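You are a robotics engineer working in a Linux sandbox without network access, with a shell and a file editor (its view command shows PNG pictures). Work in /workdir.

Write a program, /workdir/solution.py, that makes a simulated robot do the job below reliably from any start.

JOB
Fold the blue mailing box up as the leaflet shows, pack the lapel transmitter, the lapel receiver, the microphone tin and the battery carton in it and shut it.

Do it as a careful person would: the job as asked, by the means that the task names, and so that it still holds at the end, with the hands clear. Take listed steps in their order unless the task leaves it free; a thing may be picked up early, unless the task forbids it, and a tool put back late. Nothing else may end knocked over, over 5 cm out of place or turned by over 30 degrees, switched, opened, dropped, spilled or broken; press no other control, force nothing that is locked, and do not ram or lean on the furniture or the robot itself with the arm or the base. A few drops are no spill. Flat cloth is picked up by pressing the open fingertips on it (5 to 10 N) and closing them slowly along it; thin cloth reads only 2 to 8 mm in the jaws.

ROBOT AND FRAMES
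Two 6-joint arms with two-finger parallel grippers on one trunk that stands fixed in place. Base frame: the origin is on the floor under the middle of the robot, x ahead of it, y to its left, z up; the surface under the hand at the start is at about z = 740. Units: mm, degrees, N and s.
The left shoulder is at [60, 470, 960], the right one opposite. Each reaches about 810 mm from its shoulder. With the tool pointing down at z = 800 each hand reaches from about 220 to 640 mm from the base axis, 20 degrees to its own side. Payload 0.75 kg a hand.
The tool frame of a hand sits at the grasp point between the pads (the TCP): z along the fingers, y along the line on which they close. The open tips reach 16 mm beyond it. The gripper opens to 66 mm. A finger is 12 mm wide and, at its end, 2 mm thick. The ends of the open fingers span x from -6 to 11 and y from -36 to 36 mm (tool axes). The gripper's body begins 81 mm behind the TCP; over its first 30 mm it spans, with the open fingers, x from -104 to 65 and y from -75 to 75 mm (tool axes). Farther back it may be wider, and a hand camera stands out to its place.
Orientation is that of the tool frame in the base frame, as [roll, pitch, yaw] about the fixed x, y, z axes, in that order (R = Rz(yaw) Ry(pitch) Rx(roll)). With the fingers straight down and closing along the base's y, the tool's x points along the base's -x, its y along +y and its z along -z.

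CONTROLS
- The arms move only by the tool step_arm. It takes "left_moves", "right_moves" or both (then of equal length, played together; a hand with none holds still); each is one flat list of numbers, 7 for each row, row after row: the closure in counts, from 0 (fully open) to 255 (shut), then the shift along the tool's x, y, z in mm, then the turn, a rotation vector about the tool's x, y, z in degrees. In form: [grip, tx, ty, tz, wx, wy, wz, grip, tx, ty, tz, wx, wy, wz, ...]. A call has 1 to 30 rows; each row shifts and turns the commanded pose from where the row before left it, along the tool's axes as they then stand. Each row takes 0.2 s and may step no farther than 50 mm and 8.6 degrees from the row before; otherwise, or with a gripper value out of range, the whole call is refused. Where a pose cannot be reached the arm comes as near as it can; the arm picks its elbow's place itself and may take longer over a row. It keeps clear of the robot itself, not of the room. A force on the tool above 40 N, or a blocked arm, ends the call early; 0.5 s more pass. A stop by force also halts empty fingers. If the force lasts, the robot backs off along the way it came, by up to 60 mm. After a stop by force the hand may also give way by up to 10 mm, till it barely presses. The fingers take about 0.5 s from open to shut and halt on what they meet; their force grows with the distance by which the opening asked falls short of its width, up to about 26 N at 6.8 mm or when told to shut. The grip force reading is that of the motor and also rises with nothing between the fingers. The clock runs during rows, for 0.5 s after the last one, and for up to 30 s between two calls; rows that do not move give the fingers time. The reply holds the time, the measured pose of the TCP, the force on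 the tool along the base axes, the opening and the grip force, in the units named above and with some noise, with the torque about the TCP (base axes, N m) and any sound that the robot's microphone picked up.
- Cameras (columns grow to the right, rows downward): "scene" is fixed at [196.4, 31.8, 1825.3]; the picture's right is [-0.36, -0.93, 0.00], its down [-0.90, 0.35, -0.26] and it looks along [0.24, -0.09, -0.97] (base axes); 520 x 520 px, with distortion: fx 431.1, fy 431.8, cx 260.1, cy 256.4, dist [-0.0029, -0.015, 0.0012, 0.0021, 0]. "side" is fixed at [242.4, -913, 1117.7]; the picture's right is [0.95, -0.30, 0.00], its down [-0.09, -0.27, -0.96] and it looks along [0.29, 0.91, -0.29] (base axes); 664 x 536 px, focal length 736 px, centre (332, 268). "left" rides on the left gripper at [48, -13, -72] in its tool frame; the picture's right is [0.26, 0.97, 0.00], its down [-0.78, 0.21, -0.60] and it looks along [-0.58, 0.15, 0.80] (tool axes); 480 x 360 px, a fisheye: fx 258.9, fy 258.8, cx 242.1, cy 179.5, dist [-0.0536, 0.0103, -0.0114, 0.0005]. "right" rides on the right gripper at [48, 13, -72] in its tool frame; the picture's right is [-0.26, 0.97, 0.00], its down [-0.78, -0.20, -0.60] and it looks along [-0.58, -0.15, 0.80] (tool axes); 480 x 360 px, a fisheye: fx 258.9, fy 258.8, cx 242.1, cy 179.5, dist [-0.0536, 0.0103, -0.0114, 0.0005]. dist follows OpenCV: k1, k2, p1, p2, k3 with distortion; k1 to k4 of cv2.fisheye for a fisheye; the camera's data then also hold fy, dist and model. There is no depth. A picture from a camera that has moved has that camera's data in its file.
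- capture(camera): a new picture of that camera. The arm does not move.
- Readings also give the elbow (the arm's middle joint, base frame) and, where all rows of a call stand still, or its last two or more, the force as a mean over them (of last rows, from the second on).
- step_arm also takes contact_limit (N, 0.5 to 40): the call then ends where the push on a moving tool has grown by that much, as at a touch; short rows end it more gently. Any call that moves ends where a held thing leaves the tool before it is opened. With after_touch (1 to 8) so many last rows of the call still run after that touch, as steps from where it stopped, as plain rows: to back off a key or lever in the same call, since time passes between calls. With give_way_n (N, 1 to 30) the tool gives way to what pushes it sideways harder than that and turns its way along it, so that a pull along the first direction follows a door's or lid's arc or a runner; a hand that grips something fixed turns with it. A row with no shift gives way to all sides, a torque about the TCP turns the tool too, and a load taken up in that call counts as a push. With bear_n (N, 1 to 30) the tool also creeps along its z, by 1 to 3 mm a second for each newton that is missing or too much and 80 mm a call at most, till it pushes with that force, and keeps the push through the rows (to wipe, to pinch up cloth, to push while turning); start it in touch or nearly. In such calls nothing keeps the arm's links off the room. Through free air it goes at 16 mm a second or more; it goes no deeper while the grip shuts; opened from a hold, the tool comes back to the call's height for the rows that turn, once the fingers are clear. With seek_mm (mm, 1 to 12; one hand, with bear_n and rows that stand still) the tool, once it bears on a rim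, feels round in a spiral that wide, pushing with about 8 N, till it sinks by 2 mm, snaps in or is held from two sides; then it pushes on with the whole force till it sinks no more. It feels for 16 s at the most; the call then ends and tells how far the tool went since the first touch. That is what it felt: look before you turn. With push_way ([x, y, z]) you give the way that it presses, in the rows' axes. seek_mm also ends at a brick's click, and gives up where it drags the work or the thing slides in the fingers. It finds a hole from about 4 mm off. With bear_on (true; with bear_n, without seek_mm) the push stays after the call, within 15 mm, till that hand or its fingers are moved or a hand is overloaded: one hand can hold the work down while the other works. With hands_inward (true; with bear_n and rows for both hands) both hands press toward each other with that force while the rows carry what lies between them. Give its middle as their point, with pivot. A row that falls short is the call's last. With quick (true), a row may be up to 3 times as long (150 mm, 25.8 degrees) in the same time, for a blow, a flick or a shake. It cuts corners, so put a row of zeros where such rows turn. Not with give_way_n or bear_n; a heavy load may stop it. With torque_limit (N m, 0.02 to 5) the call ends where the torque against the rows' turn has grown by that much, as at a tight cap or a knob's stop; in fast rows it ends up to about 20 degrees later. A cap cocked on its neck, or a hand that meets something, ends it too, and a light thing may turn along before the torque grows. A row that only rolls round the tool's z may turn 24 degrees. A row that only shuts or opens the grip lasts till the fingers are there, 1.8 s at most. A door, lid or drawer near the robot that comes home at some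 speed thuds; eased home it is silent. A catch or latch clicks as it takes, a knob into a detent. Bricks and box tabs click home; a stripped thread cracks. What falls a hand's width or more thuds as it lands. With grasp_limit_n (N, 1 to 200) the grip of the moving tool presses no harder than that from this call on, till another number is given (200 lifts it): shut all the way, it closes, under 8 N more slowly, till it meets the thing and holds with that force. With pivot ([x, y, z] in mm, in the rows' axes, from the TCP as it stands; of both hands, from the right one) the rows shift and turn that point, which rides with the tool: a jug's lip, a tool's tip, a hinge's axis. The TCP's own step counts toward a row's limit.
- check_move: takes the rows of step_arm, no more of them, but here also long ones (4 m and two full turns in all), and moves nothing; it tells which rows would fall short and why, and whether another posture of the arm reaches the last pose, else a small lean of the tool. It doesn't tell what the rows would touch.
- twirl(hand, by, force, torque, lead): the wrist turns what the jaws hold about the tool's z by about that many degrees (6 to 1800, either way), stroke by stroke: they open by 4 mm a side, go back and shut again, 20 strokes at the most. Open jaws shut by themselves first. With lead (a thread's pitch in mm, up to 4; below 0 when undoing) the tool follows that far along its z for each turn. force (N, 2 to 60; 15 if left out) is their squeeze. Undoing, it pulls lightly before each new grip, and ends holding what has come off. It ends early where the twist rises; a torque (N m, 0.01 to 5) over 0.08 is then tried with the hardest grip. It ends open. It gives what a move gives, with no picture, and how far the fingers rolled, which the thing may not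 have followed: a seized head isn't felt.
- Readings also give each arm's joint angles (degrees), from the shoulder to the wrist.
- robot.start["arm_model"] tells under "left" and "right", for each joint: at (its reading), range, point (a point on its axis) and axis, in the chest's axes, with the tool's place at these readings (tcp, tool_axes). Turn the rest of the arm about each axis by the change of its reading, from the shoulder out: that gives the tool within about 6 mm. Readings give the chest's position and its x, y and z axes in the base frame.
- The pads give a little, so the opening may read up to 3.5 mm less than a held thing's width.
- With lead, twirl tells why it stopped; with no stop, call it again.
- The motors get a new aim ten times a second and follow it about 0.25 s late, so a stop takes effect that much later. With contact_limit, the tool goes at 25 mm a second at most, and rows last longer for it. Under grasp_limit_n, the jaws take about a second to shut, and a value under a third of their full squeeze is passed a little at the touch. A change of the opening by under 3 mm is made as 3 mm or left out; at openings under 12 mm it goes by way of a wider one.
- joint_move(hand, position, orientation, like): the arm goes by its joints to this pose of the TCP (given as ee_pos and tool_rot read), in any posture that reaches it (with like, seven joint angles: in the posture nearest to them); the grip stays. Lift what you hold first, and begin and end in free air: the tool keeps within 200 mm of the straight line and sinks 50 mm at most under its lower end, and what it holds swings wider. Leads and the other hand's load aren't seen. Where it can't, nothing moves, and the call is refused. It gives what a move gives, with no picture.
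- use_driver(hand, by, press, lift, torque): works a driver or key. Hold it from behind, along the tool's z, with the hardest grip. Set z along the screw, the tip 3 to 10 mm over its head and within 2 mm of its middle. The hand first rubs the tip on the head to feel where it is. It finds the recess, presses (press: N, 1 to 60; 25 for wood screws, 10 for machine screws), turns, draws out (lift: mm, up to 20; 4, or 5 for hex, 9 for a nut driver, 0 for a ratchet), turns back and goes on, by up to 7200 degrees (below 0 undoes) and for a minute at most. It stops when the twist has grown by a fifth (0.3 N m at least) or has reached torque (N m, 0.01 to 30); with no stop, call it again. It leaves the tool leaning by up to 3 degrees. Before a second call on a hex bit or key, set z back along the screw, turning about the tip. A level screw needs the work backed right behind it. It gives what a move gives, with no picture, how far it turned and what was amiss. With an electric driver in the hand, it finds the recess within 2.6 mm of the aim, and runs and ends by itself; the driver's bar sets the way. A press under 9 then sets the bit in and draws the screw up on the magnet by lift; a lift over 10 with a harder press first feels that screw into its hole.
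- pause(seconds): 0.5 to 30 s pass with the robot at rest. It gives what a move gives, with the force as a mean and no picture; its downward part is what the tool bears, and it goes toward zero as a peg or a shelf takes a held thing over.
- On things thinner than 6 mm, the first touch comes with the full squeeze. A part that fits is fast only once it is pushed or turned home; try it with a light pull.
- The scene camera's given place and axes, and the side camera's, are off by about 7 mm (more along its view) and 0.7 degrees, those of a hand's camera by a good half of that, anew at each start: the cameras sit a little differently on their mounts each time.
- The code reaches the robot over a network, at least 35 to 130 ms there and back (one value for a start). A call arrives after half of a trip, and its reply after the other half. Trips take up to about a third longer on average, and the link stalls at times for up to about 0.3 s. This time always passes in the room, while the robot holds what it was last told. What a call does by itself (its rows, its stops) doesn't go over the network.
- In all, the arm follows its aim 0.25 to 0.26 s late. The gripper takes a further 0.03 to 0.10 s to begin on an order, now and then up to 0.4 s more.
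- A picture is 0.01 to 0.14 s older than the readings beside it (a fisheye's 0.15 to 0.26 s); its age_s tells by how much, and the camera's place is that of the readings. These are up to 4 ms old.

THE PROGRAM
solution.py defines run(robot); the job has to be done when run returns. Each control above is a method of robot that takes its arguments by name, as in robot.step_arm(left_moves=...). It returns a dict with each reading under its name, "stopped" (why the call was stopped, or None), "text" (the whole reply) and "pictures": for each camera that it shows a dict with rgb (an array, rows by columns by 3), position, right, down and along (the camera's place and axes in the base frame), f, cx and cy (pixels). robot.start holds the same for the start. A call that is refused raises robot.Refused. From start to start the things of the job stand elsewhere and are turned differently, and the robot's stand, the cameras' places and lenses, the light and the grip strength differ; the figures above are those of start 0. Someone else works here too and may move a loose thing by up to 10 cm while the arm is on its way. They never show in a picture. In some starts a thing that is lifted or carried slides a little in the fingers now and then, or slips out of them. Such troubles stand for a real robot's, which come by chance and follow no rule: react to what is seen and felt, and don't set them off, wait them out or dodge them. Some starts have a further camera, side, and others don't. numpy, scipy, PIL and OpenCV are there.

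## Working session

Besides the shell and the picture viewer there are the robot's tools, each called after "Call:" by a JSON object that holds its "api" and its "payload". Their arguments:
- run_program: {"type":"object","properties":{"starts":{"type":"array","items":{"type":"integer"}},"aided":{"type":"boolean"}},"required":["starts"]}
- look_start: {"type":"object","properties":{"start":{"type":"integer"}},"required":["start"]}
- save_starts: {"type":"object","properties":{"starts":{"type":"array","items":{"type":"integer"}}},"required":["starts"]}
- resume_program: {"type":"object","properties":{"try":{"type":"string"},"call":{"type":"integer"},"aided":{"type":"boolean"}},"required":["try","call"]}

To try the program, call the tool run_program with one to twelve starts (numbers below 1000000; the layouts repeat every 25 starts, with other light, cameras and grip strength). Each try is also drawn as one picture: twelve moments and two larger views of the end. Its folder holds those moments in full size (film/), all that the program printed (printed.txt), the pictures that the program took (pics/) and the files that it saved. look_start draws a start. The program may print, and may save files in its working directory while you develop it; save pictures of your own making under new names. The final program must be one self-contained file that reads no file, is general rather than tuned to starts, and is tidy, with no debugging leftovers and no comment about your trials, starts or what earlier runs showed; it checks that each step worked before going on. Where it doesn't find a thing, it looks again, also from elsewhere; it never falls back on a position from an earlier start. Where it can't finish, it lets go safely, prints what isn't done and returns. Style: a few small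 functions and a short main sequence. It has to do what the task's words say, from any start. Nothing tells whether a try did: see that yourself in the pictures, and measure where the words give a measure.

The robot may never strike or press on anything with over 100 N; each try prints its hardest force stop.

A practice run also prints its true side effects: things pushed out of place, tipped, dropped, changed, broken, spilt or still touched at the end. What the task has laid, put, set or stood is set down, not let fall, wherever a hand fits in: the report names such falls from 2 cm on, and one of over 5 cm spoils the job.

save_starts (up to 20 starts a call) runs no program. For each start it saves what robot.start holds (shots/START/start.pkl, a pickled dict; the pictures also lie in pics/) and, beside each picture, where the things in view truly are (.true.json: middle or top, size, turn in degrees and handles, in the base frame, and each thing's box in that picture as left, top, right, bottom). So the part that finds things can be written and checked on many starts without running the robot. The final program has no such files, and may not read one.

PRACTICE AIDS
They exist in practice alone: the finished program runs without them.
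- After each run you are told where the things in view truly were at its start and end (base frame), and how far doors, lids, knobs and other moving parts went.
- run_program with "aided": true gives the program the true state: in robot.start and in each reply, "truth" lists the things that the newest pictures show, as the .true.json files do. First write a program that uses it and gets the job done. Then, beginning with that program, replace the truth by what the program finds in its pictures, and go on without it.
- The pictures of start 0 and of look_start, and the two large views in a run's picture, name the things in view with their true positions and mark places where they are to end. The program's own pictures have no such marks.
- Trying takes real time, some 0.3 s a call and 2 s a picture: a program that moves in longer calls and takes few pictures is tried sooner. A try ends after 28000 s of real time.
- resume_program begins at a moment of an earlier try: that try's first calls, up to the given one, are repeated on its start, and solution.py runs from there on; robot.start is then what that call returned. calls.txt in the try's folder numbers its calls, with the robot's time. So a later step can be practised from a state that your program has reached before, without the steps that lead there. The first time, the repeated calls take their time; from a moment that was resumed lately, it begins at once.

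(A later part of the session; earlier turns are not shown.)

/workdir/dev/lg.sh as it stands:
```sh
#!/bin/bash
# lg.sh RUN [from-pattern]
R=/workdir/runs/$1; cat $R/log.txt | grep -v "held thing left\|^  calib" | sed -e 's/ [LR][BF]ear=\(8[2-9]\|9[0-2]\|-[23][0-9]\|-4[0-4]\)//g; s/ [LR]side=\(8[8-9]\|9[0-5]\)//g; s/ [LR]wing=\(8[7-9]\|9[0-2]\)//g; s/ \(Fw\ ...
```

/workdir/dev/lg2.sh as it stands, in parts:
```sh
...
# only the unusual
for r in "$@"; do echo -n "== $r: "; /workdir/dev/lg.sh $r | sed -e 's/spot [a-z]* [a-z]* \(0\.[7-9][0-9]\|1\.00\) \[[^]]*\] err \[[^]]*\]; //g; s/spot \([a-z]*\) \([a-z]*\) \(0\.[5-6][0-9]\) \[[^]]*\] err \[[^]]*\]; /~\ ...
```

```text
truly, at the start (base frame, mm): blue mailing box middle [411.0, -75.0, 741.0], turned 25.0 degrees; lapel transmitter middle [605.0, -430.0, 750.0], turned 44.0 degrees; blue mailing box inside top [410.0, -73.0, 743.0], turned 25.0 degrees; lapel receiver middle [377.0, -322.0, 750.0], turned 25.0 degrees; microphone tin middle [400.0, 299.0, 749.0], turned 74.0 degrees; battery carton middle [596.0, 369.0, 748.0], turned -138.0 degrees; blue mailing box right lid wing middle [426.0, 170.0, 741.0], turned to 0.0 degrees (shut 90.0, open 0.0); blue mailing box lid middle [321.0, 117.0, 741.0], turned to -0.0 degrees (shut 90.0, open 0.0); blue mailing box right back ear middle [481.0, 77.0, 741.0], turned to 0.0 degrees (shut 90.0, open 0.0); blue mailing box left front ear middle [340.0, -226.0, 741.0], turned to -0.0 degrees (shut 90.0, open 0.0); blue mailing box back wall middle [365.0, 23.0, 741.0], turned to -0.0 degrees (shut 90.0, open 0.0); blue mailing box front wall middle [456.0, -173.0, 741.0], turned to -0.0 degrees (shut 90.0, open 0.0); blue mailing box left side middle [294.0, -129.0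, 741.0], turned to 0.0 degrees (shut 90.0, open 0.0); blue mailing box wall top middle [469.0, -200.0, 741.0], turned to -0.0 degrees (shut 90.0, open 0.0); blue mailing box lid flap middle [279.0, 206.0, 741.0], turned to 0.0 degrees (shut 90.0, open 0.0); blue mailing box inner wall middle [482.0, -226.0, 741.0], turned to -0.0 degrees (shut 90.0, open 0.0)
truly, at the end (base frame, mm): blue mailing box middle [407.0, -9.0, 741.0], turned 2.0 degrees; lapel transmitter middle [444.0, -30.0, 753.0], turned 93.0 degrees; blue mailing box inside top [407.0, -7.0, 743.0], turned 2.0 degrees; lapel receiver middle [360.0, -35.0, 753.0], turned 93.0 degrees; microphone tin middle [445.0, 35.0, 752.0], turned 18.0 degrees; battery carton middle [363.0, 23.0, 751.0], turned -87.0 degrees; blue mailing box left front ear middle [338.0, -90.0, 768.0], turned to 89.6 degrees (shut 90.0, open 0.0); blue mailing box wall top middle [410.0, -88.0, 795.0], turned to 89.5 degrees (shut 90.0, open 0.0); blue mailing box front wall middle [410.0, -91.0, 768.0], turned to 89.5 degrees (shut 90.0, open 0.0); blue mailing box inner wall middle [410.0, -84.0, 769.0], turned to 89.8 degrees (shut 90.0, open 0.0); blue mailing box left back ear middle [332.0, 66.0, 768.0], turned to 89.5 degrees (shut 90.0, open 0.0)
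truly, parts that move: blue mailing box right lid wing turns from 90 (shut) to 0 (open) degrees: 0 at the start, 0 to 160.2 on the way, 88.1 at the end; blue mailing box lid turns from 90 (shut) to 0 (open) degrees: -0 at the start, -1 to 94.7 on the way, 94.7 at the end; blue mailing box right back ear turns from 90 (shut) to 0 (open) degrees: 0 at the start, -68.9 to 150.9 on the way, 84.9 at the end; blue mailing box left front ear turns from 90 (shut) to 0 (open) degrees: -0 at the start, -55.3 to 151.4 on the way, 89.6 at the end; blue mailing box back wall turns from 90 (shut) to 0 (open) degrees: -0 at the start, -0.2 to 90.5 on the way, 87.7 at the end; blue mailing box front wall turns from 90 (shut) to 0 (open) degrees: -0 at the start, -0 to 90.5 on the way, 89.5 at the end; blue mailing box left side turns from 90 (shut) to 0 (open) degrees: 0 at the start, 0 to 153.9 on the way, 89.8 at the end; blue mailing box wall top turns from 90 (shut) to 0 (open) degrees: -0 at the start, -0 to 96.2 on the way, 89.5 at the end

start 148: the program ran to its end; ended at 1246 s after 600 calls; force stops 1, the hardest at 40 N; side effects: none; picture: runs/123_start148/film.png
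truly, at the start (base frame, mm): blue mailing box middle [487.0, 7.0, 741.0], turned -3.0 degrees; lapel transmitter middle [560.0, -352.0, 750.0], turned -130.0 degrees; blue mailing box inside top [487.0, 9.0, 743.0], turned -3.0 degrees; lapel receiver middle [291.0, -279.0, 750.0], turned -151.0 degrees; microphone tin middle [354.0, 395.0, 749.0], turned -131.0 degrees; battery carton middle [313.0, 298.0, 748.0], turned -9.0 degrees; blue mailing box left front ear middle [353.0, -92.0, 741.0], turned to -0.0 degrees (shut 90.0, open 0.0); blue mailing box left back ear middle [366.0, 122.0, 741.0], turned to 0.0 degrees (shut 90.0, open 0.0); blue mailing box left side middle [359.0, 15.0, 741.0], turned to 0.0 degrees (shut 90.0, open 0.0); blue mailing box wall top middle [478.0, -131.0, 741.0], turned to -0.0 degrees (shut 90.0, open 0.0); blue mailing box inner wall middle [477.0, -160.0, 741.0], turned to -0.0 degrees (shut 90.0, open 0.0); blue mailing box front wall middle [480.0, -101.0, 741.0], turned to -0.0 degrees (shut 90.0, open 0.0); blue mailing box left lid wing middle [383.0, 229.0, 741.0], turned to 0.0 degrees (shut 90.0, open 0.0); blue mailing box back wall middle [493.0, 115.0, 741.0], turned to -0.0 degrees (shut 90.0, open 0.0); blue mailing box lid middle [500.0, 218.0, 741.0], turned to 0.0 degrees (shut 90.0, open 0.0); blue mailing box right front ear middle [608.0, -108.0, 741.0], turned to -0.0 degrees (shut 90.0, open 0.0)
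truly, at the end (base frame, mm): blue mailing box middle [411.0, -23.0, 741.0], turned 1.0 degrees; lapel transmitter middle [456.0, -46.0, 753.0], turned -88.0 degrees; blue mailing box inside top [410.0, -22.0, 743.0], turned 1.0 degrees; lapel receiver middle [364.0, -48.0, 753.0], turned 87.0 degrees; microphone tin middle [446.0, 19.0, 752.0], turned 160.0 degrees; battery carton middle [361.0, 5.0, 751.0], turned 90.0 degrees; blue mailing box left front ear middle [340.0, -104.0, 768.0], turned to 89.6 degrees (shut 90.0, open 0.0); blue mailing box wall top middle [412.0, -102.0, 795.0], turned to 90.0 degrees (shut 90.0, open 0.0); blue mailing box front wall middle [413.0, -105.0, 768.0], turned to 89.5 degrees (shut 90.0, open 0.0); blue mailing box inner wall middle [412.0, -98.0, 768.0], turned to 89.2 degrees (shut 90.0, open 0.0); blue mailing box lid flap middle [412.0, -94.0, 766.0], turned to 85.0 degrees (shut 90.0, open 0.0)
truly, parts that move: blue mailing box left front ear turns from 90 (shut) to 0 (open) degrees: -0 at the start, -51.5 to 151.6 on the way, 89.6 at the end; blue mailing box left back ear turns from 90 (shut) to 0 (open) degrees: 0 at the start, -51.5 to 151.1 on the way, 89.5 at the end; blue mailing box left side turns from 90 (shut) to 0 (open) degrees: 0 at the start, 0 to 152.6 on the way, 89.7 at the end; blue mailing box wall top turns from 90 (shut) to 0 (open) degrees: -0 at the start, -0 to 96.9 on the way, 90 at the end; blue mailing box inner wall turns from 90 (shut) to 0 (open) degrees: -0 at the start, -0 to 109.7 on the way, 89.2 at the end; blue mailing box front wall turns from 90 (shut) to 0 (open) degrees: -0 at the start, -0 to 90.5 on the way, 89.5 at the end; blue mailing box left lid wing turns from 90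 (shut) to 0 (open) degrees: 0 at the start, 0 to 148.2 on the way, 88.1 at the end; blue mailing box back wall turns from 90 (shut) to 0 (open) degrees: -0 at the start, -1.3 to 90.5 on the way, 87.7 at the end

start 149: the program ran to its end; ended at 1212 s after 573 calls; force stops 0; side effects: none; picture: runs/123_start149/film.png
truly, at the start (base frame, mm): blue mailing box middle [420.0, -53.0, 741.0], turned 5.0 degrees; lapel transmitter middle [496.0, -461.0, 750.0], turned -166.0 degrees; blue mailing box inside top [420.0, -52.0, 743.0], turned 5.0 degrees; lapel receiver middle [406.0, -351.0, 750.0], turned -98.0 degrees; microphone tin middle [652.0, 244.0, 749.0], turned 166.0 degrees; battery carton middle [534.0, 273.0, 748.0], turned -36.0 degrees; blue mailing box inner wall middle [434.0, -220.0, 741.0], turned to -0.0 degrees (shut 90.0, open 0.0); blue mailing box wall top middle [432.0, -191.0, 741.0], turned to -0.0 degrees (shut 90.0, open 0.0); blue mailing box front wall middle [429.0, -161.0, 741.0], turned to -0.0 degrees (shut 90.0, open 0.0); blue mailing box left front ear middle [301.0, -171.0, 741.0], turned to -0.0 degrees (shut 90.0, open 0.0); blue mailing box right front ear middle [557.0, -150.0, 741.0], turned to -0.0 degrees (shut 90.0, open 0.0); blue mailing box left back ear middle [283.0, 43.0, 741.0], turned to 0.0 degrees (shut 90.0, open 0.0); blue mailing box left lid wing middle [285.0, 151.0, 741.0], turned to 0.0 degrees (shut 90.0, open 0.0); blue mailing box back wall middle [411.0, 55.0, 741.0], turned to -0.0 degrees (shut 90.0, open 0.0); blue mailing box lid middle [402.0, 157.0, 741.0], turned to 0.0 degrees (shut 90.0, open 0.0); blue mailing box left side middle [292.0, -64.0, 741.0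], turned to 0.0 degrees (shut 90.0, open 0.0)
truly, at the end (base frame, mm): blue mailing box middle [406.0, -12.0, 741.0], turned 2.0 degrees; lapel transmitter middle [450.0, -34.0, 753.0], turned -86.0 degrees; blue mailing box inside top [406.0, -10.0, 743.0], turned 2.0 degrees; lapel receiver middle [365.0, -37.0, 753.0], turned -87.0 degrees; microphone tin middle [442.0, 27.0, 752.0], turned 149.0 degrees; battery carton middle [360.0, 17.0, 751.0], turned -88.0 degrees; blue mailing box left front ear middle [336.0, -93.0, 768.0], turned to 89.6 degrees (shut 90.0, open 0.0); blue mailing box wall top middle [409.0, -90.0, 795.0], turned to 89.4 degrees (shut 90.0, open 0.0); blue mailing box front wall middle [409.0, -94.0, 768.0], turned to 89.5 degrees (shut 90.0, open 0.0); blue mailing box inner wall middle [408.0, -86.0, 769.0], turned to 89.8 degrees (shut 90.0, open 0.0); blue mailing box left back ear middle [331.0, 64.0, 768.0], turned to 89.5 degrees (shut 90.0, open 0.0); blue mailing box lid flap middle [408.0, -82.0, 766.0], turned to 85.1 degrees (shut 90.0, open 0.0)
truly, parts that move: blue mailing box inner wall turns from 90 (shut) to 0 (open) degrees: -0 at the start, -0 to 110.8 on the way, 89.8 at the end; blue mailing box wall top turns from 90 (shut) to 0 (open) degrees: -0 at the start, -0 to 97.5 on the way, 89.4 at the end; blue mailing box front wall turns from 90 (shut) to 0 (open) degrees: -0 at the start, -0 to 90.5 on the way, 89.5 at the end; blue mailing box left front ear turns from 90 (shut) to 0 (open) degrees: -0 at the start, -56.3 to 150.6 on the way, 89.6 at the end; blue mailing box right front ear turns from 90 (shut) to 0 (open) degrees: -0 at the start, -66.7 to 149.3 on the way, 89.6 at the end; blue mailing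 box left back ear turns from 90 (shut) to 0 (open) degrees: 0 at the start, -56.2 to 152.3 on the way, 89.5 at the end; blue mailing box left lid wing turns from 90 (shut) to 0 (open) degrees: 0 at the start, 0 to 147.2 on the way, 88.1 at the end; blue mailing box back wall turns from 90 (shut) to 0 (open) degrees: -0 at the start, -0.1 to 90.5 on the way, 87.7 at the end

start 150: the program ran to its end; ended at 1247 s after 604 calls; force stops 0; side effects: none; picture: runs/123_start150/film.png
truly, at the start (base frame, mm): blue mailing box middle [452.0, -38.0, 741.0], turned 27.0 degrees; lapel transmitter middle [674.0, -376.0, 750.0], turned 16.0 degrees; blue mailing box inside top [451.0, -36.0, 743.0], turned 27.0 degrees; lapel receiver middle [312.0, -278.0, 750.0], turned 162.0 degrees; microphone tin middle [365.0, 353.0, 749.0], turned 36.0 degrees; battery carton middle [714.0, 270.0, 748.0], turned -85.0 degrees; blue mailing box left front ear middle [387.0, -192.0, 741.0], turned to -0.0 degrees (shut 90.0, open 0.0); blue mailing box lid middle [355.0, 150.0, 741.0], turned to -0.0 degrees (shut 90.0, open 0.0); blue mailing box left side middle [338.0, -97.0, 741.0], turned to 0.0 degrees (shut 90.0, open 0.0); blue mailing box left lid wing middle [249.0, 99.0, 741.0], turned to 0.0 degrees (shut 90.0, open 0.0); blue mailing box back wall middle [402.0, 58.0, 741.0], turned to -0.0 degrees (shut 90.0, open 0.0); blue mailing box lid flap middle [310.0, 237.0, 741.0], turned to 0.0 degrees (shut 90.0, open 0.0); blue mailing box left back ear middle [288.0, -1.0, 741.0], turned to 0.0 degrees (shut 90.0, open 0.0); blue mailing box front wall middle [501.0, -134.0, 741.0], turned to -0.0 degrees (shut 90.0, open 0.0); blue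 mailing box wall top middle [515.0, -161.0, 741.0], turned to -0.0 degrees (shut 90.0, open 0.0); blue mailing box right lid wing middle [458.0, 207.0, 741.0], turned to 0.0 degrees (shut 90.0, open 0.0)
truly, at the end (base frame, mm): blue mailing box middle [404.0, -11.0, 741.0], turned 1.0 degrees; lapel transmitter middle [438.0, -33.0, 753.0], turned 92.0 degrees; blue mailing box inside top [403.0, -9.0, 743.0], turned 1.0 degrees; lapel receiver middle [356.0, -35.0, 753.0], turned 92.0 degrees; microphone tin middle [441.0, 29.0, 752.0], turned -26.0 degrees; battery carton middle [359.0, 20.0, 751.0], turned -92.0 degrees; blue mailing box left front ear middle [333.0, -90.0, 768.0], turned to 89.6 degrees (shut 90.0, open 0.0); blue mailing box wall top middle [405.0, -89.0, 795.0], turned to 89.8 degrees (shut 90.0, open 0.0); blue mailing box front wall middle [405.0, -92.0, 768.0], turned to 89.5 degrees (shut 90.0, open 0.0); blue mailing box left back ear middle [330.0, 67.0, 768.0], turned to 89.5 degrees (shut 90.0, open 0.0); blue mailing box inner wall middle [405.0, -85.0, 768.0], turned to 89.5 degrees (shut 90.0, open 0.0); blue mailing box lid flap middle [405.0, -81.0, 768.0], turned to 85.7 degrees (shut 90.0, open 0.0)
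truly, parts that move: blue mailing box left front ear turns from 90 (shut) to 0 (open) degrees: -0 at the start, -55.9 to 152.8 on the way, 89.6 at the end; blue mailing box lid turns from 90 (shut) to 0 (open) degrees: -0 at the start, -0.8 to 94.7 on the way, 94.1 at the end; blue mailing box left side turns from 90 (shut) to 0 (open) degrees: 0 at the start, 0 to 153.9 on the way, 89.8 at the end; blue mailing box left lid wing turns from 90 (shut) to 0 (open) degrees: 0 at the start, 0 to 149.4 on the way, 88.1 at the end; blue mailing box back wall turns from 90 (shut) to 0 (open) degrees: -0 at the start, -0.2 to 90.5 on the way, 88 at the end; blue mailing box lid flap turns from 90 (shut) to 0 (open) degrees: 0 at the start, 0 to 121.2 on the way, 85.7 at the end; blue mailing box left back ear turns from 90 (shut) to 0 (open) degrees: 0 at the start, -55.8 to 152.9 on the way, 89.5 at the end; blue mailing box front wall turns from 90 (shut) to 0 (open) degrees: -0 at the start, -0 to 90.5 on the way, 89.5 at the end

start 153: the program ran to its end; ended at 1197 s after 571 calls; force stops 0; side effects: none; picture: runs/123_start153/film.png
truly, at the start (base frame, mm): blue mailing box middle [413.0, -109.0, 741.0], turned 7.0 degrees; lapel transmitter middle [642.0, -336.0, 750.0], turned -158.0 degrees; blue mailing box inside top [413.0, -107.0, 743.0], turned 7.0 degrees; lapel receiver middle [407.0, -406.0, 750.0], turned -148.0 degrees; microphone tin middle [526.0, 289.0, 749.0], turned 114.0 degrees; battery carton middle [354.0, 322.0, 748.0], turned 98.0 degrees; blue mailing box lid middle [388.0, 101.0, 741.0], turned to 0.0 degrees (shut 90.0, open 0.0); blue mailing box left lid wing middle [271.0, 90.0, 741.0], turned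 to 0.0 degrees (shut 90.0, open 0.0); blue mailing box lid flap middle [377.0, 199.0, 741.0], turned to 0.0 degrees (shut 90.0, open 0.0); blue mailing box inner wall middle [433.0, -275.0, 741.0], turned to -0.0 degrees (shut 90.0, open 0.0); blue mailing box wall top middle [430.0, -246.0, 741.0], turned to -0.0 degrees (shut 90.0, open 0.0); blue mailing box front wall middle [426.0, -217.0, 741.0], turned to -0.0 degrees (shut 90.0, open 0.0); blue mailing box back wall middle [401.0, -1.0, 741.0], turned to -0.0 degrees (shut 90.0, open 0.0); blue mailing box left back ear middle [274.0, -17.0, 741.0], turned to 0.0 degrees (shut 90.0, open 0.0); blue mailing box left front ear middle [299.0, -231.0, 741.0], turned to -0.0 degrees (shut 90.0, open 0.0); blue mailing box right lid wing middle [505.0, 118.0, 741.0], turned to 0.0 degrees (shut 90.0, open 0.0)
truly, at the end (base frame, mm): blue mailing box middle [400.0, -11.0, 741.0], turned 2.0 degrees; lapel transmitter middle [447.0, -33.0, 753.0], turned -89.0 degrees; blue mailing box inside top [400.0, -9.0, 743.0], turned 2.0 degrees; lapel receiver middle [360.0, -37.0, 753.0], turned -88.0 degrees; microphone tin middle [437.0, 26.0, 752.0], turned 50.0 degrees; battery carton middle [355.0, 20.0, 751.0], turned 91.0 degrees; blue mailing box left front ear middle [331.0, -93.0, 768.0], turned to 89.6 degrees (shut 90.0, open 0.0); blue mailing box wall top middle [403.0, -90.0, 795.0], turned to 89.2 degrees (shut 90.0, open 0.0); blue mailing box front wall middle [403.0, -93.0, 768.0], turned to 89.5 degrees (shut 90.0, open 0.0); blue mailing box inner wall middle [403.0, -86.0, 769.0], turned to 90.1 degrees (shut 90.0, open 0.0); blue mailing box left back ear middle [324.0, 64.0, 768.0], turned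 to 89.5 degrees (shut 90.0, open 0.0); blue mailing box lid flap middle [403.0, -81.0, 766.0], turned to 85.1 degrees (shut 90.0, open 0.0)
truly, parts that move: blue mailing box lid turns from 90 (shut) to 0 (open) degrees: 0 at the start, -1.2 to 94.7 on the way, 94.7 at the end; blue mailing box left lid wing turns from 90 (shut) to 0 (open) degrees: 0 at the start, 0 to 147.8 on the way, 88.1 at the end; blue mailing box lid flap turns from 90 (shut) to 0 (open) degrees: 0 at the start, 0 to 119.4 on the way, 85.1 at the end; blue mailing box inner wall turns from 90 (shut) to 0 (open) degrees: -0 at the start, -0 to 110.2 on the way, 90.1 at the end; blue mailing box wall top turns from 90 (shut) to 0 (open) degrees: -0 at the start, -0 to 97.4 on the way, 89.2 at the end; blue mailing box front wall turns from 90 (shut) to 0 (open) degrees: -0 at the start, -0 to 90.5 on the way, 89.5 at the end; blue mailing box back wall turns from 90 (shut) to 0 (open) degrees: -0 at the start, -0.1 to 90.5 on the way, 87.8 at the end; blue mailing box left back ear turns from 90 (shut) to 0 (open) degrees: 0 at the start, -50.1 to 154.1 on the way, 89.5 at the end

start 154: the program ran to its end; ended at 1287 s after 616 calls; force stops 0; side effects: none; picture: runs/123_start154/film.png
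truly, at the start (base frame, mm): blue mailing box middle [380.0, -31.0, 741.0], turned 20.0 degrees; lapel transmitter middle [582.0, -278.0, 750.0], turned 11.0 degrees; blue mailing box inside top [380.0, -29.0, 743.0], turned 20.0 degrees; lapel receiver middle [618.0, -387.0, 750.0], turned -92.0 degrees; microphone tin middle [431.0, 357.0, 749.0], turned 63.0 degrees; battery carton middle [626.0, 309.0, 748.0], turned -44.0 degrees; blue mailing box front wall middle [417.0, -133.0, 741.0], turned to -0.0 degrees (shut 90.0, open 0.0); blue mailing box wall top middle [428.0, -161.0, 741.0], turned to -0.0 degrees (shut 90.0, open 0.0); blue mailing box inner wall middle [438.0, -188.0, 741.0], turned to -0.0 degrees (shut 90.0, open 0.0); blue mailing box left front ear middle [297.0, -176.0, 741.0], turned to -0.0 degrees (shut 90.0, open 0.0); blue mailing box left side middle [260.0, -75.0, 741.0], turned to 0.0 degrees (shut 90.0, open 0.0); blue mailing box right front ear middle [538.0, -88.0, 741.0], turned to -0.0 degrees (shut 90.0, open 0.0); blue mailing box right side middle [501.0, 13.0, 741.0], turned to 0.0 degrees (shut 90.0, open 0.0); blue mailing box lid middle [308.0, 168.0, 741.0], turned to -0.0 degrees (shut 90.0, open 0.0); blue mailing box back wall middle [343.0, 71.0, 741.0], turned to -0.0 degrees (shut 90.0, open 0.0); blue mailing box left back ear middle [223.0, 27.0, 741.0], turned to 0.0 degrees (shut 90.0, open 0.0)
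truly, at the end (base frame, mm): blue mailing box middle [407.0, -11.0, 741.0], turned 2.0 degrees; lapel transmitter middle [449.0, -33.0, 753.0], turned -89.0 degrees; blue mailing box inside top [407.0, -9.0, 743.0], turned 2.0 degrees; lapel receiver middle [360.0, -35.0, 753.0], turned -89.0 degrees; microphone tin middle [445.0, 23.0, 752.0], turned -2.0 degrees; battery carton middle [361.0, 18.0, 751.0], turned -87.0 degrees; blue mailing box left front ear middle [337.0, -91.0, 768.0], turned to 89.6 degrees (shut 90.0, open 0.0); blue mailing box wall top middle [409.0, -89.0, 795.0], turned to 89.0 degrees (shut 90.0, open 0.0); blue mailing box front wall middle [409.0, -93.0, 768.0], turned to 89.5 degrees (shut 90.0, open 0.0); blue mailing box left back ear middle [332.0, 65.0, 768.0], turned to 89.5 degrees (shut 90.0, open 0.0); blue mailing box inner wall middle [409.0, -85.0, 769.0], turned to 90.3 degrees (shut 90.0, open 0.0); blue mailing box lid flap middle [409.0, -81.0, 766.0], turned to 85.2 degrees (shut 90.0, open 0.0)
truly, parts that move: blue mailing box front wall turns from 90 (shut) to 0 (open) degrees: -0 at the start, -0 to 90.5 on the way, 89.5 at the end; blue mailing box wall top turns from 90 (shut) to 0 (open) degrees: -0 at the start, -0 to 96.7 on the way, 89 at the end; blue mailing box inner wall turns from 90 (shut) to 0 (open) degrees: -0 at the start, -0 to 110.1 on the way, 90.3 at the end; blue mailing box left front ear turns from 90 (shut) to 0 (open) degrees: -0 at the start, -55.5 to 153.2 on the way, 89.6 at the end; blue mailing box left side turns from 90 (shut) to 0 (open) degrees: 0 at the start, 0 to 154 on the way, 89.8 at the end; blue mailing box right front ear turns from 90 (shut) to 0 (open) degrees: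 -0 at the start, -64.6 to 149.1 on the way, 89.6 at the end; blue mailing box right side turns from 90 (shut) to 0 (open) degrees: 0 at the start, 0 to 158.1 on the way, 89.8 at the end; blue mailing box lid turns from 90 (shut) to 0 (open) degrees: -0 at the start, -1 to 94.6 on the way, 94.6 at the end
```

```bash
cd /workdir; sed -i 's/| cut -c1-1500; done/| sed -e "s\/~scene [a-z]* 0\\.[0-9]*; \/\/g; s\/spot scene [a-z]* 0\\.[0-9]* NOT FOUND; \/\/g; s\/nf \/\/g; s\/[0-9]* clr [a-z]*; \\(to \\[[^]]*\\]; \\)\\?ok;\/c\/g; s\/[0-9]* pack [a-z]*; off \\(\\[[^]]*\\]\\); ok[^;]*;\/\\1\/g" | cut -c1-1500; done/' dev/lg2.sh; dev/lg2.sh $(ls runs | grep ^123_)
```

```text
== 123_start140: [410 -440] 56 clr tin; to [370 470]; TROUBLE 66 the tin is not in the fingers') [444, -81] 17; [370 470] [470 440] L10 L5 rf L10 L6 L6 [-3 -1] [-4 -2] [-3 -2] [-7 -4] 563 shut ok; 
== 123_start142: 34 clr transmitter; to [450 -440]; TROUBLE 50 the transmitter is not in the fingers') [409, -120] 17; 58 clr tin; to [430 440]; TROUBLE 67 a finger has come down on the tin') [409, -120] 17; [490 440] [390 440] L10 L5 296 roll_front; 328 F 40 N; 331 click; ok  inw=85 wtop=94; 343 back; covered flap 0.05; ok; L9 L6 L5 [-5 -1] [-4 -2] [-4 2] [-3 0] 549 shut ok; 
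== 123_start143: c 55 clr receiver; spot scene carton 0.48 [491 516 21] err [-6 3 64]; to [370 -470]; ok; 73 clr tin; spot scene carton 0.48 [491 516 21] err [-6 3 64]; to [370 470]; ok; 91 clr carton; spot scene tin 0.47 [367 470 0] err [-2 2 0]; spot scene carton 0.47 [493 516 15] err [-4 3 58]; ok; L10 L5 rf L11 L6 L5 [-3 -2] [-5 -1] [-5 -6] [-7 -4] 554 shut ok; 
== 123_start144: [530 -500] [410 440] [510 440] L9 L7 rf L9 L7 L6 [-4 -1] [-11 -3] [-5 -2] [-7 -3] 535 shut ok  flap=85; 
== 123_start145: [430 -440] [390 -530] [450 440] [370 500] L11 L7 rf L9 L7 L6 [-10 -3] [-8 -4] [-6 -2] [-9 -4] 540 shut ok  flap=85; 
== 123_start146: c 38 clr receiver; spot left receiver 0.33 NOT FOUND; ok; c c L10 L7 rf L11 L7 L6 [-1 -0] [0 -2] [-6 -2] [-6 -3] 520 shut ok  flap=85; 
== 123_start147: [470 -440] [370 -470] [430 440] [530 440] L9 L6 rf 343 back; covered flap 0.1; ok; L10 L6 L5 [-9 -1] [-8 -3] [-2 4] [-3 1] 557 shut ok; 
== 123_start148: [430 -440] 55 clr receiver; to [530 -440]; ~right receiver 0.68; ok; [410 440] [450 530] L11 L7 292 roll_front; 324 F 40 N; 327 click; ok; L10 L6 L4 [0 -3] [-9 0] [-5 2] [-8 -4] 552 shut ok  flap=85; 
== 123_start149: [390 -440] [450 440] [530 500] L10 L6 rf L10 L6 L6 [-2 -2] [-1 -2] 485 pack tin; TROUBLE 491 the tin is not in the fingers') [405, -12] 2; [-4 -1] [-5 -3] 525 shut ok  flap=85; 
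== 123_start150: [470 -440] [370 -440] [410 440] [510 440] L10 L5 rf L9 L7 L5 [-11 -1] [-8 -1] [-3 1] [-3 -1] 556 shut ok  flap=86; 
== 123_start153: [510 -440] [430 440] [530 440] L9 L6 rf L9 L6 L5 [0 -2] [-1 -2] [-3 -3] [-4 1] 523 shut ok  flap=85; 
== 123_start154: [430 -440] 55 clr receiver; to [530 -440]; TROUBLE 64 a finger has come down on the receiver') [380, -31] 20; [530 -440] [430 440] [530 440] L11 L7 rf L9 L7 L5 [-4 -1] [-8 -1] [-3 -5] [-4 -3] 568 shut ok  flap=85; 
```

```bash
cd /workdir; ls; wc -l dev/p[0-9]*.py; cat dev/p0_core.py dev/p1_move.py
```

```text
__pycache__
dev
pics
runs
shots
solution.py
start0
  275 dev/p0_core.py
  237 dev/p1_move.py
  251 dev/p2_see.py
   63 dev/p3_calib.py
  269 dev/p4_items.py
  405 dev/p5_fold.py
  106 dev/p6_shut.py
   43 dev/p7_main.py
 1649 total
"""Folds the blue mailing box, packs the four parts of the microphone set in it and shuts it."""
import re
from contextlib import suppress
from itertools import product

import cv2
import numpy as np
from scipy.spatial.transform import Rotation

TABLE = 740.0
HANDS = ('left', 'right')
SIDE = {'left': 1, 'right': -1}
UP = np.array([0.0, 0.0, 1.0])


class Trouble(Exception):
    """A step did not go as it should."""


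# ---------------------------------------------------------------- geometry

def unit(v):
    v = np.asarray(v, float)
    return v / np.linalg.norm(v)


def rot(axis, degrees):
    return cv2.Rodrigues(unit(axis) * np.radians(degrees))[0]


def frame(position=(0, 0, 0), axes=None):
    T = np.eye(4)
    T[:3, 3] = position
    if axes is not None:
        T[:3, :3] = axes
    return T


def inverse(T):
    return frame(-T[:3, :3].T @ T[:3, 3], T[:3, :3].T)


def apply(T, points):
    return np.asarray(points, float) @ T[:3, :3].T + T[:3, 3]


def turn_about(point, axis, degrees):
    R = rot(axis, degrees)
    return frame(point - R @ np.asarray(point, float), R)


def twist(v):
    """The frame of a shift (mm) and a rotation vector (degrees)."""
    return frame(v[:3], cv2.Rodrigues(np.radians(v[3:6]))[0])


def untwist(T):
    return np.r_[T[:3, 3], np.degrees(Rotation.from_matrix(T[:3, :3]).as_rotvec())]


def blend(A, B, share):
    return A @ twist(untwist(inverse(A) @ B) * share)


def flat_pose(x, y, yaw):
    return frame((x, y, TABLE), rot(UP, yaw))


def heading_of(v):
    return np.degrees(np.arctan2(v[1], v[0]))


def wrap(degrees):
    return (degrees + 180) % 360 - 180


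def tool_axes(heading, slope, roll=0.0):
    """Fingers pointing towards a compass heading and down by a slope; at roll 0
    they close level, with the camera below and the bracket above them."""
    level = np.array([[0, 0, 1.0], [0, 1, 0], [-1, 0, 0]])
    return rot(UP, heading) @ rot((0, 1, 0), slope) @ level @ rot(UP, roll)


def aim(along, closing):
    """Tool axes with the fingers along one direction, closing as nearly as can be along another."""
    z = unit(along)
    y = unit(closing - z * np.dot(closing, z))
    return np.c_[np.cross(y, z), y, z]


def cos_sin(degrees):
    return np.cos(np.radians(degrees)), np.sin(np.radians(degrees))


# ---------------------------------------------------------------- cameras

def camera_pose(pic):
    u, _, vt = np.linalg.svd(np.array([pic['right'], pic['down'], pic['along']], float).T)
    return frame(pic['position'], u @ vt)


def project(pic, camera, points):
    c = apply(inverse(camera), points)
    d = pic.get('dist')
    if pic.get('model') == 'fisheye':
        r = np.hypot(c[..., 0], c[..., 1]) + 1e-9
        t = np.minimum(np.arctan2(r, c[..., 2]), 1.35)
        q = t * t
        s = t * (1 + q * (d[0] + q * (d[1] + q * (d[2] + q * d[3])))) / r
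        x, y = c[..., 0] * s, c[..., 1] * s
    else:
        z = np.maximum(c[..., 2], 1.0)
        x, y = c[..., 0] / z, c[..., 1] / z
        if d is not None:
            q = np.minimum(x * x + y * y, 1.5)
            k = 1 + q * (d[0] + q * (d[1] + q * d[4]))
            x, y = (x * k + 2 * d[2] * x * y + d[3] * (q + 2 * x * x),
                    y * k + d[2] * (q + 2 * y * y) + 2 * d[3] * x * y)
    return np.stack([pic['f'] * x + pic['cx'], pic.get('fy', pic['f']) * y + pic['cy']], -1)


def cast(points, eye, z):
    """Where points seem to lie on the level plane at height z, to an eye above them."""
    return (eye + (points - eye) * (eye[2] - z) / np.maximum(eye[2] - points[:, 2:], 1.0))[:, :2]


# ---------------------------------------------------------------- kinematics

UPPER_ARM, FOREARM, WRIST_TO_TCP = np.hypot(300, 60), 300.0, 199.7
ELBOW_SET = np.degrees(np.arctan2(60, 300))


def links(hand, q):
    """Frames of the six joints and of the tool, at these joint readings."""
    s = SIDE[hand]
    steps = (((60, 470 * s, 960), UP, -s * q[0]), ((0, 0, 0), (0, 1, 0), q[1]),
             ((60, 0, 300), (0, 1, 0), q[2] - 90), ((200, 0, 0), (1, 0, 0), -s * q[3]),
             ((100, 0, 0), (0, 1, 0), q[4]), ((WRIST_TO_TCP, 0, 0), (1, 0, 0), -s * q[5]))
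    T, out = np.eye(4), []
    for shift, axis, angle in steps:
        T = T @ frame(shift, rot(axis, angle))
        out.append(T)
    return out + [T @ frame(axes=tool_axes(0, 0))]


def joints_for(hand, T, near=None):
    """Joint angles (elbow up; the wrist as near as can be to a posture) for a tool pose,
    and the reach to spare in mm."""
    s = SIDE[hand]
    w = T[:3, 3] - WRIST_TO_TCP * T[:3, 2] - (60, 470 * s, 960)
    heading, out, span = heading_of(w), np.hypot(w[0], w[1]), np.linalg.norm(w)
    spare = UPPER_ARM + FOREARM - span
    at_shoulder = np.degrees(np.arccos(np.clip((UPPER_ARM**2 + span**2 - FOREARM**2) / (2 * UPPER_ARM * span), -1, 1)))
    at_elbow = np.degrees(np.arccos(np.clip((UPPER_ARM**2 + FOREARM**2 - span**2) / (2 * UPPER_ARM * FOREARM), -1, 1)))
    lean = 90 - np.degrees(np.arctan2(w[2], out)) - at_shoulder - ELBOW_SET
    bend = 180 - at_elbow + ELBOW_SET
    M = (rot(UP, heading) @ rot((0, 1, 0), lean + bend - 90)).T @ T[:3, :3] @ tool_axes(0, 0).T
    pitch = np.degrees(np.arccos(np.clip(M[0, 0], -1, 1)))
    roll = np.degrees(np.arctan2(M[1, 0], -M[2, 0]))
    spin = np.degrees(np.arctan2(M[0, 1], M[0, 2]))
    if abs(wrap(-s * roll - (0 if near is None else near[3]))) > (120 if near is None else 90):
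        roll, pitch, spin = wrap(roll + 180), -pitch, wrap(spin + 180)
    return np.array([-s * heading, lean, bend, -s * roll, pitch, -s * spin]), spare


def bearing(hand, point):
    """The heading from a hand's shoulder to a point."""
    return heading_of(point[:2] - np.array([60, 470 * SIDE[hand]]))


def block(x, y, z, spacing=12.0):
    """Points on the surface of a block with these spans."""
    axes = [np.linspace(a, b, max(2, int(abs(b - a) / spacing) + 2)) for a, b in (x, y, z)]
    grid = np.stack(np.meshgrid(*axes, indexing='ij'), -1).reshape(-1, 3)
    return grid[np.any((grid == grid.min(0)) | (grid == grid.max(0)), axis=1)]


FINGER_PROFILE = np.array([[15, -1, 8, 1.2], [0, -6, 11, 7], [-25, -12, 15, 16], [-42, -15, 21, 23],
                           [-50, -16, 24, 26], [-81, -18, 23, 26]], float)


def finger_points():
    """The surface of the finger on the +y side, shut: its section at each z is given by FINGER_PROFILE."""
    points = []
    for z in np.r_[15:-50:-4, -50:-82:-8]:
        x0, x1, thick = (np.interp(-z, -FINGER_PROFILE[:, 0], FINGER_PROFILE[:, k]) for k in (1, 2, 3))
        points.append(block((x0, x1), (0, thick), (z, z), 7.0))
    return np.unique(np.concatenate(points), axis=0)


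FINGER = finger_points()
BODY = np.concatenate([block((-22, 24), (-68, 68), (-81, -97)), block((-30, 24), (-32, 32), (-97, -200), 18),
                       block((36, 62), (-24, 24), (-62, -90)), block((-104, -30), (-23, 23), (-84, -135), 15)])


def hand_points(width):
    return np.concatenate([FINGER + (0, width / 2, 0), (FINGER + (0, width / 2, 0)) * (1, -1, 1), BODY])


def arm_balls(hand, q):
    """Centres of balls (some 40 mm in radius) that fill the arm from the shoulder to the wrist."""
    frames = links(hand, q)
    shoulder, elbow, wrist = (frames[k][:3, 3] for k in (1, 2, 4))
    return np.concatenate([np.linspace(shoulder, elbow, 8), np.linspace(elbow, wrist, 9), [apply(frames[5], (-150, 0, 0))]])


# ---------------------------------------------------------------- the box

CARD = 2.6
HALF_W, HALF_D, WALL = 101.5, 81.5, 53.0


def rectangle(x0, x1, y0, y1):
    return [(x0, y0), (x1, y0), (x1, y1), (x0, y1)]


def symmetric(half):
    return half + [(-x, y) for x, y in reversed(half)]


def blank_panels():
    """Each panel: its parent, a point and the axis of its crease, and its outline on the flat blank.
    The box's x runs along the front wall and its y towards the lid."""
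    panels = {
        'base': (None, None, None, rectangle(-HALF_W, HALF_W, -HALF_D, HALF_D)),
        'front': ('base', (0, -81.5), (-1, 0), rectangle(-100.5, 100.5, -134.7, -81.5)),
        'rim': ('front', (0, -134.7), (-1, 0), rectangle(-98.5, 98.5, -141.5, -134.7)),
        'inner': ('rim', (0, -141.5), (-1, 0), symmetric(
            [(98, -141.5), (95, -192.6), (73, -192.6), (72, -195.5), (40, -195.5), (39, -192.6)])),
        'back': ('base', (0, 81.5), (1, 0), rectangle(-100.5, 100.5, 81.5, 134.5)),
        'lid': ('back', (0, 134.5), (1, 0), rectangle(-96, 96, 134.5, 287.5)),
        'flap': ('lid', (0, 287.5), (1, 0), symmetric([(92, 287.5), (80, 332)]))}
    wing = [(96, 138.5), (110, 146.5), (122, 159), (141, 190.5), (141, 263), (96, 280)]
    ear = [(103.5, 78.5), (152.7, 78.5), (152.7, 119), (142.5, 137.5), (103.5, 137.5)]
    for s, mark in ((1, '+'), (-1, '-')):
        panels['side' + mark] = ('base', (s * HALF_W, 0), (0, -s), rectangle(s * HALF_W, s * 154.5, -78.5, 78.5))
        panels['wing' + mark] = ('lid', (s * 96, 0), (0, -s), [(s * x, y) for x, y in wing])
        for e, end in ((1, 'back'), (-1, 'front')):
            panels[end + ' ear' + mark] = ('side' + mark, (0, e * 78.5), (e, 0), [(s * x, e * y) for x, y in ear])
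    return panels


PANELS = blank_panels()


def panel_frames(folds):
    """Where each panel of the blank gets to with the creases folded by these angles."""
    out = {}
    for name, (parent, point, axis, _) in PANELS.items():
        out[name] = np.eye(4) if parent is None else out[parent] @ turn_about(
            np.r_[point, CARD / 2], np.r_[axis, 0], folds.get(name, 0.0))
    return out


class Box:
    """What is known of the box. Its frame has x away from the robot and y towards
    the lid, so it is a mirrored frame where the lid lies to the right."""

    def __init__(self, place, mirror):
        self.place, self.mirror, self.folds = np.array(place, float), mirror, {}
        self.lid_hand, self.front_hand = HANDS[::mirror]

    def pose(self, place=None):
        return flat_pose(*(self.place if place is None else place)) @ np.diag([1, self.mirror, 1, 1])

    def mark(self, point, axes, tip, push=(0, 0, 0), width=None):
        """Puts a point of the tool (tip) at a point of the box."""
        B = self.pose()
        R = B[:3, :3] @ axes
        return Mark(frame(apply(B, point) - R @ np.asarray(tip, float), R * (1, self.mirror, 1)), B[:3, :3] @ push, width)

    def outlines(self, eye, folds, place=None):
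        """The panels as they cover the table, to an eye."""
        return [cast(apply(self.pose(place) @ T, [(x, y, CARD) for x, y in PANELS[name][3]]), eye, TABLE)
                for name, T in panel_frames(folds).items()]


# ---------------------------------------------------------------- motion

LINK_MASSES = ((1, 0.79, (20, 0, 210)), (2, 0.32, (105, 0, 0)), (3, 0.41, (50, 0, 0)),
               (4, 0.115, (46, 0, 10)), (5, 0.85, (75, 0, 20)))


def joint_axes(hand, frames):
    s = -SIDE[hand]
    return np.array([T[:3, :3] @ a for T, a in zip(
        frames, ((0, 0, s), (0, 1, 0), (0, 1, 0), (s, 0, 0), (0, 1, 0), (s, 0, 0)))])


def weight_torques(hand, q):
    frames = links(hand, q)
    axes, out = joint_axes(hand, frames), np.zeros(6)
    for link, mass, centre in LINK_MASSES:
        arms = (apply(frames[link], centre) - np.array([T[:3, 3] for T in frames[:link + 1]])) / 1000
        out[:link + 1] += np.sum(axes[:link + 1] * np.cross(arms, (0, 0, -9.81 * mass)), axis=1)
    return out


def force_torques(hand, q, force):
    frames = links(hand, q)
    arms = (frames[-1][:3, 3] - np.array([T[:3, 3] for T in frames[:6]])) / 1000
    return np.sum(joint_axes(hand, frames) * np.cross(arms, force), axis=1)


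def correction(hand, q, errors):
    """From where a tool is read to where it is, given the joints' offsets and the shoulder's shift."""
    return frame(errors[6:9]) @ links(hand, q + errors[:6])[-1] @ inverse(links(hand, q)[-1])


OPEN = 66.0
SAG = np.array([0, 0.155, 0.07, 0.2, 0.22, 0])
GIVE = np.array([0.5, 0.33, 0.25, 0.8, 0.6, 0])
DRAG = np.array([0.32, 0.16, 0.37, 0.18, 0.09, 0.38])
DRAG_BY_LOAD = np.array([0, 0.067, 0.017, 0.06, 0.03, 0])


class Arm:
    """One arm: its calibration, the pose it was told and the pose that is meant by it."""

    def __init__(self, hand, start):
        self.hand, self.errors = hand, np.zeros(9)
        self.width = OPEN
        self.restart(start)

    def restart(self, reply):
        self.posture = self.strained = self.angles(reply) + self.errors[:6]
        self.meant, self.push, self.way = self.pose(reply), np.zeros(3), np.zeros(6)
        self.go_slack(reply)

    def go_slack(self, reply):
        """After a stop, the robot aims the arm so that it stays where it is."""
        q = self.angles(reply)
        self.told, self.adrift = links(self.hand, q - SAG * weight_torques(self.hand, q))[-1], True

    def angles(self, reply):
        return np.delete(reply[self.hand + '_joint angles'], 2)

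    def reading(self, reply):
        axes = Rotation.from_euler('xyz', reply[self.hand + '_tool_rot'], degrees=True).as_matrix()
        return frame(reply[self.hand + '_ee_pos'], axes)

    def pose(self, reply):
        return correction(self.hand, self.angles(reply), self.errors) @ self.reading(reply)

    def joints(self, T, near=None):
        return joints_for(self.hand, frame(-self.errors[6:9]) @ T, near)[0]

    def tool(self, q):
        return frame(self.errors[6:9]) @ links(self.hand, q)[-1]

    def order_for(self, T, push):
        """The pose to tell the arm so that, with its errors, sag and friction, it truly
        gets to T and pushes there with that force."""
        q = self.joints(T, self.posture)
        weight, effort = weight_torques(self.hand, q), force_torques(self.hand, q, push)
        strained = q + GIVE * effort
        self.way = np.clip(self.way + wrap(strained - self.strained) / 0.15, -1, 1)
        self.meant, self.posture, self.strained, self.push = T, q, strained, push
        lead = self.way * (DRAG + DRAG_BY_LOAD * np.abs(weight - effort)) - SAG * weight
        return links(self.hand, strained - self.errors[:6] + lead)[-1]


class Mark:
    """A point of a hand's path: the tool's pose, its push there and the opening (None: as before)."""

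    def __init__(self, pose, push=(0, 0, 0), width=None):
        self.pose, self.push, self.width = pose, np.asarray(push, float), width

    def shifted(self, shift):
        return Mark(frame(shift) @ self.pose, width=self.width)


class Arms:
    """Both arms: turns paths of true poses into rows."""

    def __init__(self, robot):
        self.robot, self.last = robot, robot.start
        self.arm = {h: Arm(h, robot.start) for h in HANDS}
        self.camera_errors = {'left': np.zeros(15), 'right': np.zeros(15), 'scene': np.zeros(6)}
        self.surveys, self.wood, self.clicks, self.holder = [], {}, 0, None

    def pose(self, hand):
        return self.arm[hand].pose(self.last)

    def here(self, hand):
        arm = self.arm[hand]
        return Mark(arm.meant, arm.push, arm.width)

    def lag(self, hand):
        """From where a hand is meant to be to where it is."""
        return (self.pose(hand) - self.arm[hand].meant)[:3, 3]

    def width(self, hand):
        return self.last[hand + '_width']

    def wait(self, seconds):
        self.last = self.robot.pause(seconds=seconds)

    def send(self, orders, **options):
        """Plays one call's worth of orders. Gives the reason if it was stopped."""
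        moves = {}
        for h, steps in orders.items():
            arm, rows = self.arm[h], []
            for T, width in steps:
                rows += [np.clip(255 * (1 - width / OPEN), 0, 255), *untwist(inverse(arm.told) @ T)]
                arm.told, arm.adrift = T, True
            moves[h + '_moves'] = [float(v) for v in rows]
        self.last = self.robot.step_arm(**moves, **options)
        self.clicks += self.last.get('heard', '').count('click')
        if self.last['stopped']:
            for arm in self.arm.values():
                arm.go_slack(self.last)
        return self.last['stopped'] or ('a pose was out of reach' if 'hand out of reach' in self.last['text'] else None)

    def play(self, orders, step=48, patience=4, **options):
        """Plays lists of orders. Both arms go slack at a stop, which also comes when a panel slips from
        between the fingers or snaps. So they ease back to their orders and go on, unless it recurs."""
        standing = {h: (arm.told, arm.width) for h, arm in self.arm.items()}
        orders = self.within_row_limits(orders, step)
        while any(orders.values()):
            stop, done = self.send({h: o[:30] for h, o in orders.items()}, **options), 30
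            if stop:
                patience -= 1 if 'left the tool' in stop else 3
                if patience < 0 or not self.last['stopped']:
                    for h in HANDS if self.last['stopped'] else orders:
                        self.arm[h].restart(self.last)
                    raise Trouble(stop)
                done = int((re.findall(r'row (\d+)', stop) or [30])[0])
                self.play({h: orders[h][:done][-1:] if h in orders else [standing[h]] for h in HANDS}, 12, patience)
            orders = {h: o[done:] for h, o in orders.items()}

    def find_aim(self, hand):
        """Rows count from the arm's aim, so their errors add up: this tells it a new aim outright."""
        arm = self.arm[hand]
        arm.told, arm.adrift = arm.order_for(arm.meant, np.zeros(3)), False
        self.last = self.robot.joint_move(
            hand=hand, position=arm.told[:3, 3].tolist(), like=self.last[hand + '_joint angles'],
            orientation=Rotation.from_matrix(arm.told[:3, :3]).as_euler('xyz', degrees=True).tolist())

    def move(self, paths, step=20.0, turn=6.0, rest=0, **options):
        """Moves the hands through their lists of marks, together."""
        paths = {h: [p] if isinstance(p, Mark) else p for h, p in paths.items()}
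        orders = {h: [] for h in paths}
        for i in range(max(len(p) for p in paths.values())):
            legs = {h: (self.here(h), p[min(i, len(p) - 1)]) for h, p in paths.items()}
            n = max(rows_between(a, b, step, turn) for a, b in legs.values())
            for h, (a, b) in legs.items():
                self.arm[h].width = a.width if b.width is None else b.width
                for t in np.arange(1, n + 1) / n:
                    order = self.arm[h].order_for(blend(a.pose, b.pose, t), a.push + (b.push - a.push) * t)
                    orders[h].append((order, a.width + (self.arm[h].width - a.width) * t))
        self.play({h: o + o[-1:] * rest for h, o in orders.items()}, **options)

    def insist(self, hand, most):
        """Pushes harder, up to a force, where the hand has been held back from its mark."""
        here = self.here(hand)
        push = here.push - 0.55 * self.lag(hand)
        self.move({hand: Mark(here.pose, push * min(1.0, most / np.linalg.norm(push)))}, rest=2)

    def travel(self, goals, clear=TABLE + 110, **options):
        """A long move by the joints, with the TCP kept above a height on the way."""
        paths = {}
        for h, goal in goals.items():
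            arm = self.arm[h]
            ends = [frame((0, 0, max(0, clear - T[2, 3]))) @ T for T in (arm.meant, goal.pose)]
            a, b = arm.joints(ends[0], arm.posture), arm.joints(ends[1])
            way = [arm.tool(a + (b - a) * t) for t in np.linspace(0, 1, 9)]
            paths[h] = [Mark(frame((0, 0, max(0, clear - T[2, 3]))) @ T, width=goal.width if i else None)
                        for i, T in enumerate(way)] + [goal]
        self.move(paths, step=40, turn=8, **options)

    def within_row_limits(self, orders, step):
        out = {h: [(self.arm[h].told, None)] for h in orders}
        for steps in zip(*orders.values()):
            legs = {h: (out[h][-1][0], T, width) for h, (T, width) in zip(orders, steps)}
            n = max(rows_between(Mark(a), Mark(b), step, 8.3) for a, b, _ in legs.values())
            for h, (a, b, width) in legs.items():
                out[h] += [(blend(a, b, k / n), width) for k in range(1, n + 1)]
        return {h: o[1:] for h, o in out.items()}


def rows_between(a, b, step, turn):
    gap = untwist(inverse(a.pose) @ b.pose)
    return int(max(np.linalg.norm(gap[:3]) / step, np.linalg.norm(gap[3:]) / turn, np.linalg.norm(b.push - a.push) / 6)) + 1


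PARKED = {h: Mark(frame((250, 460 * SIDE[h], 950), tool_axes(0, 90))) for h in HANDS}


def park(arms, *hands):
    moving = {h: PARKED[h] for h in hands or HANDS if not np.allclose(arms.arm[h].meant, PARKED[h].pose, atol=0.01)}
    if moving:
        arms.travel(moving)
    for h in hands or HANDS:
        if arms.arm[h].adrift:
            arms.find_aim(h)


def let_go(arms, hand, height=70):
    here = arms.here(hand)
    arms.move({hand: [here.shifted((0, 0, 0)), here.shifted((0, 0, height))]}, step=15)


def retreat(arms):
    """Eases the hands off whatever they touch and parks them, last the one that holds the box down."""
    for hand in sorted(HANDS, key=lambda h: h == arms.holder):
        for _ in range(3):
            with suppress(Trouble, arms.robot.Refused):
                loose = Mark(arms.pose(hand), width=min(OPEN, arms.width(hand) + 16 * (arms.width(hand) > 1.5)))
                arms.move({hand: [loose] * 3 + [loose.shifted(max(0, TABLE + 130 - loose.pose[2, 3]) * UP)]}, step=10, grasp_limit_n=200)
                park(arms, hand)
                break
```

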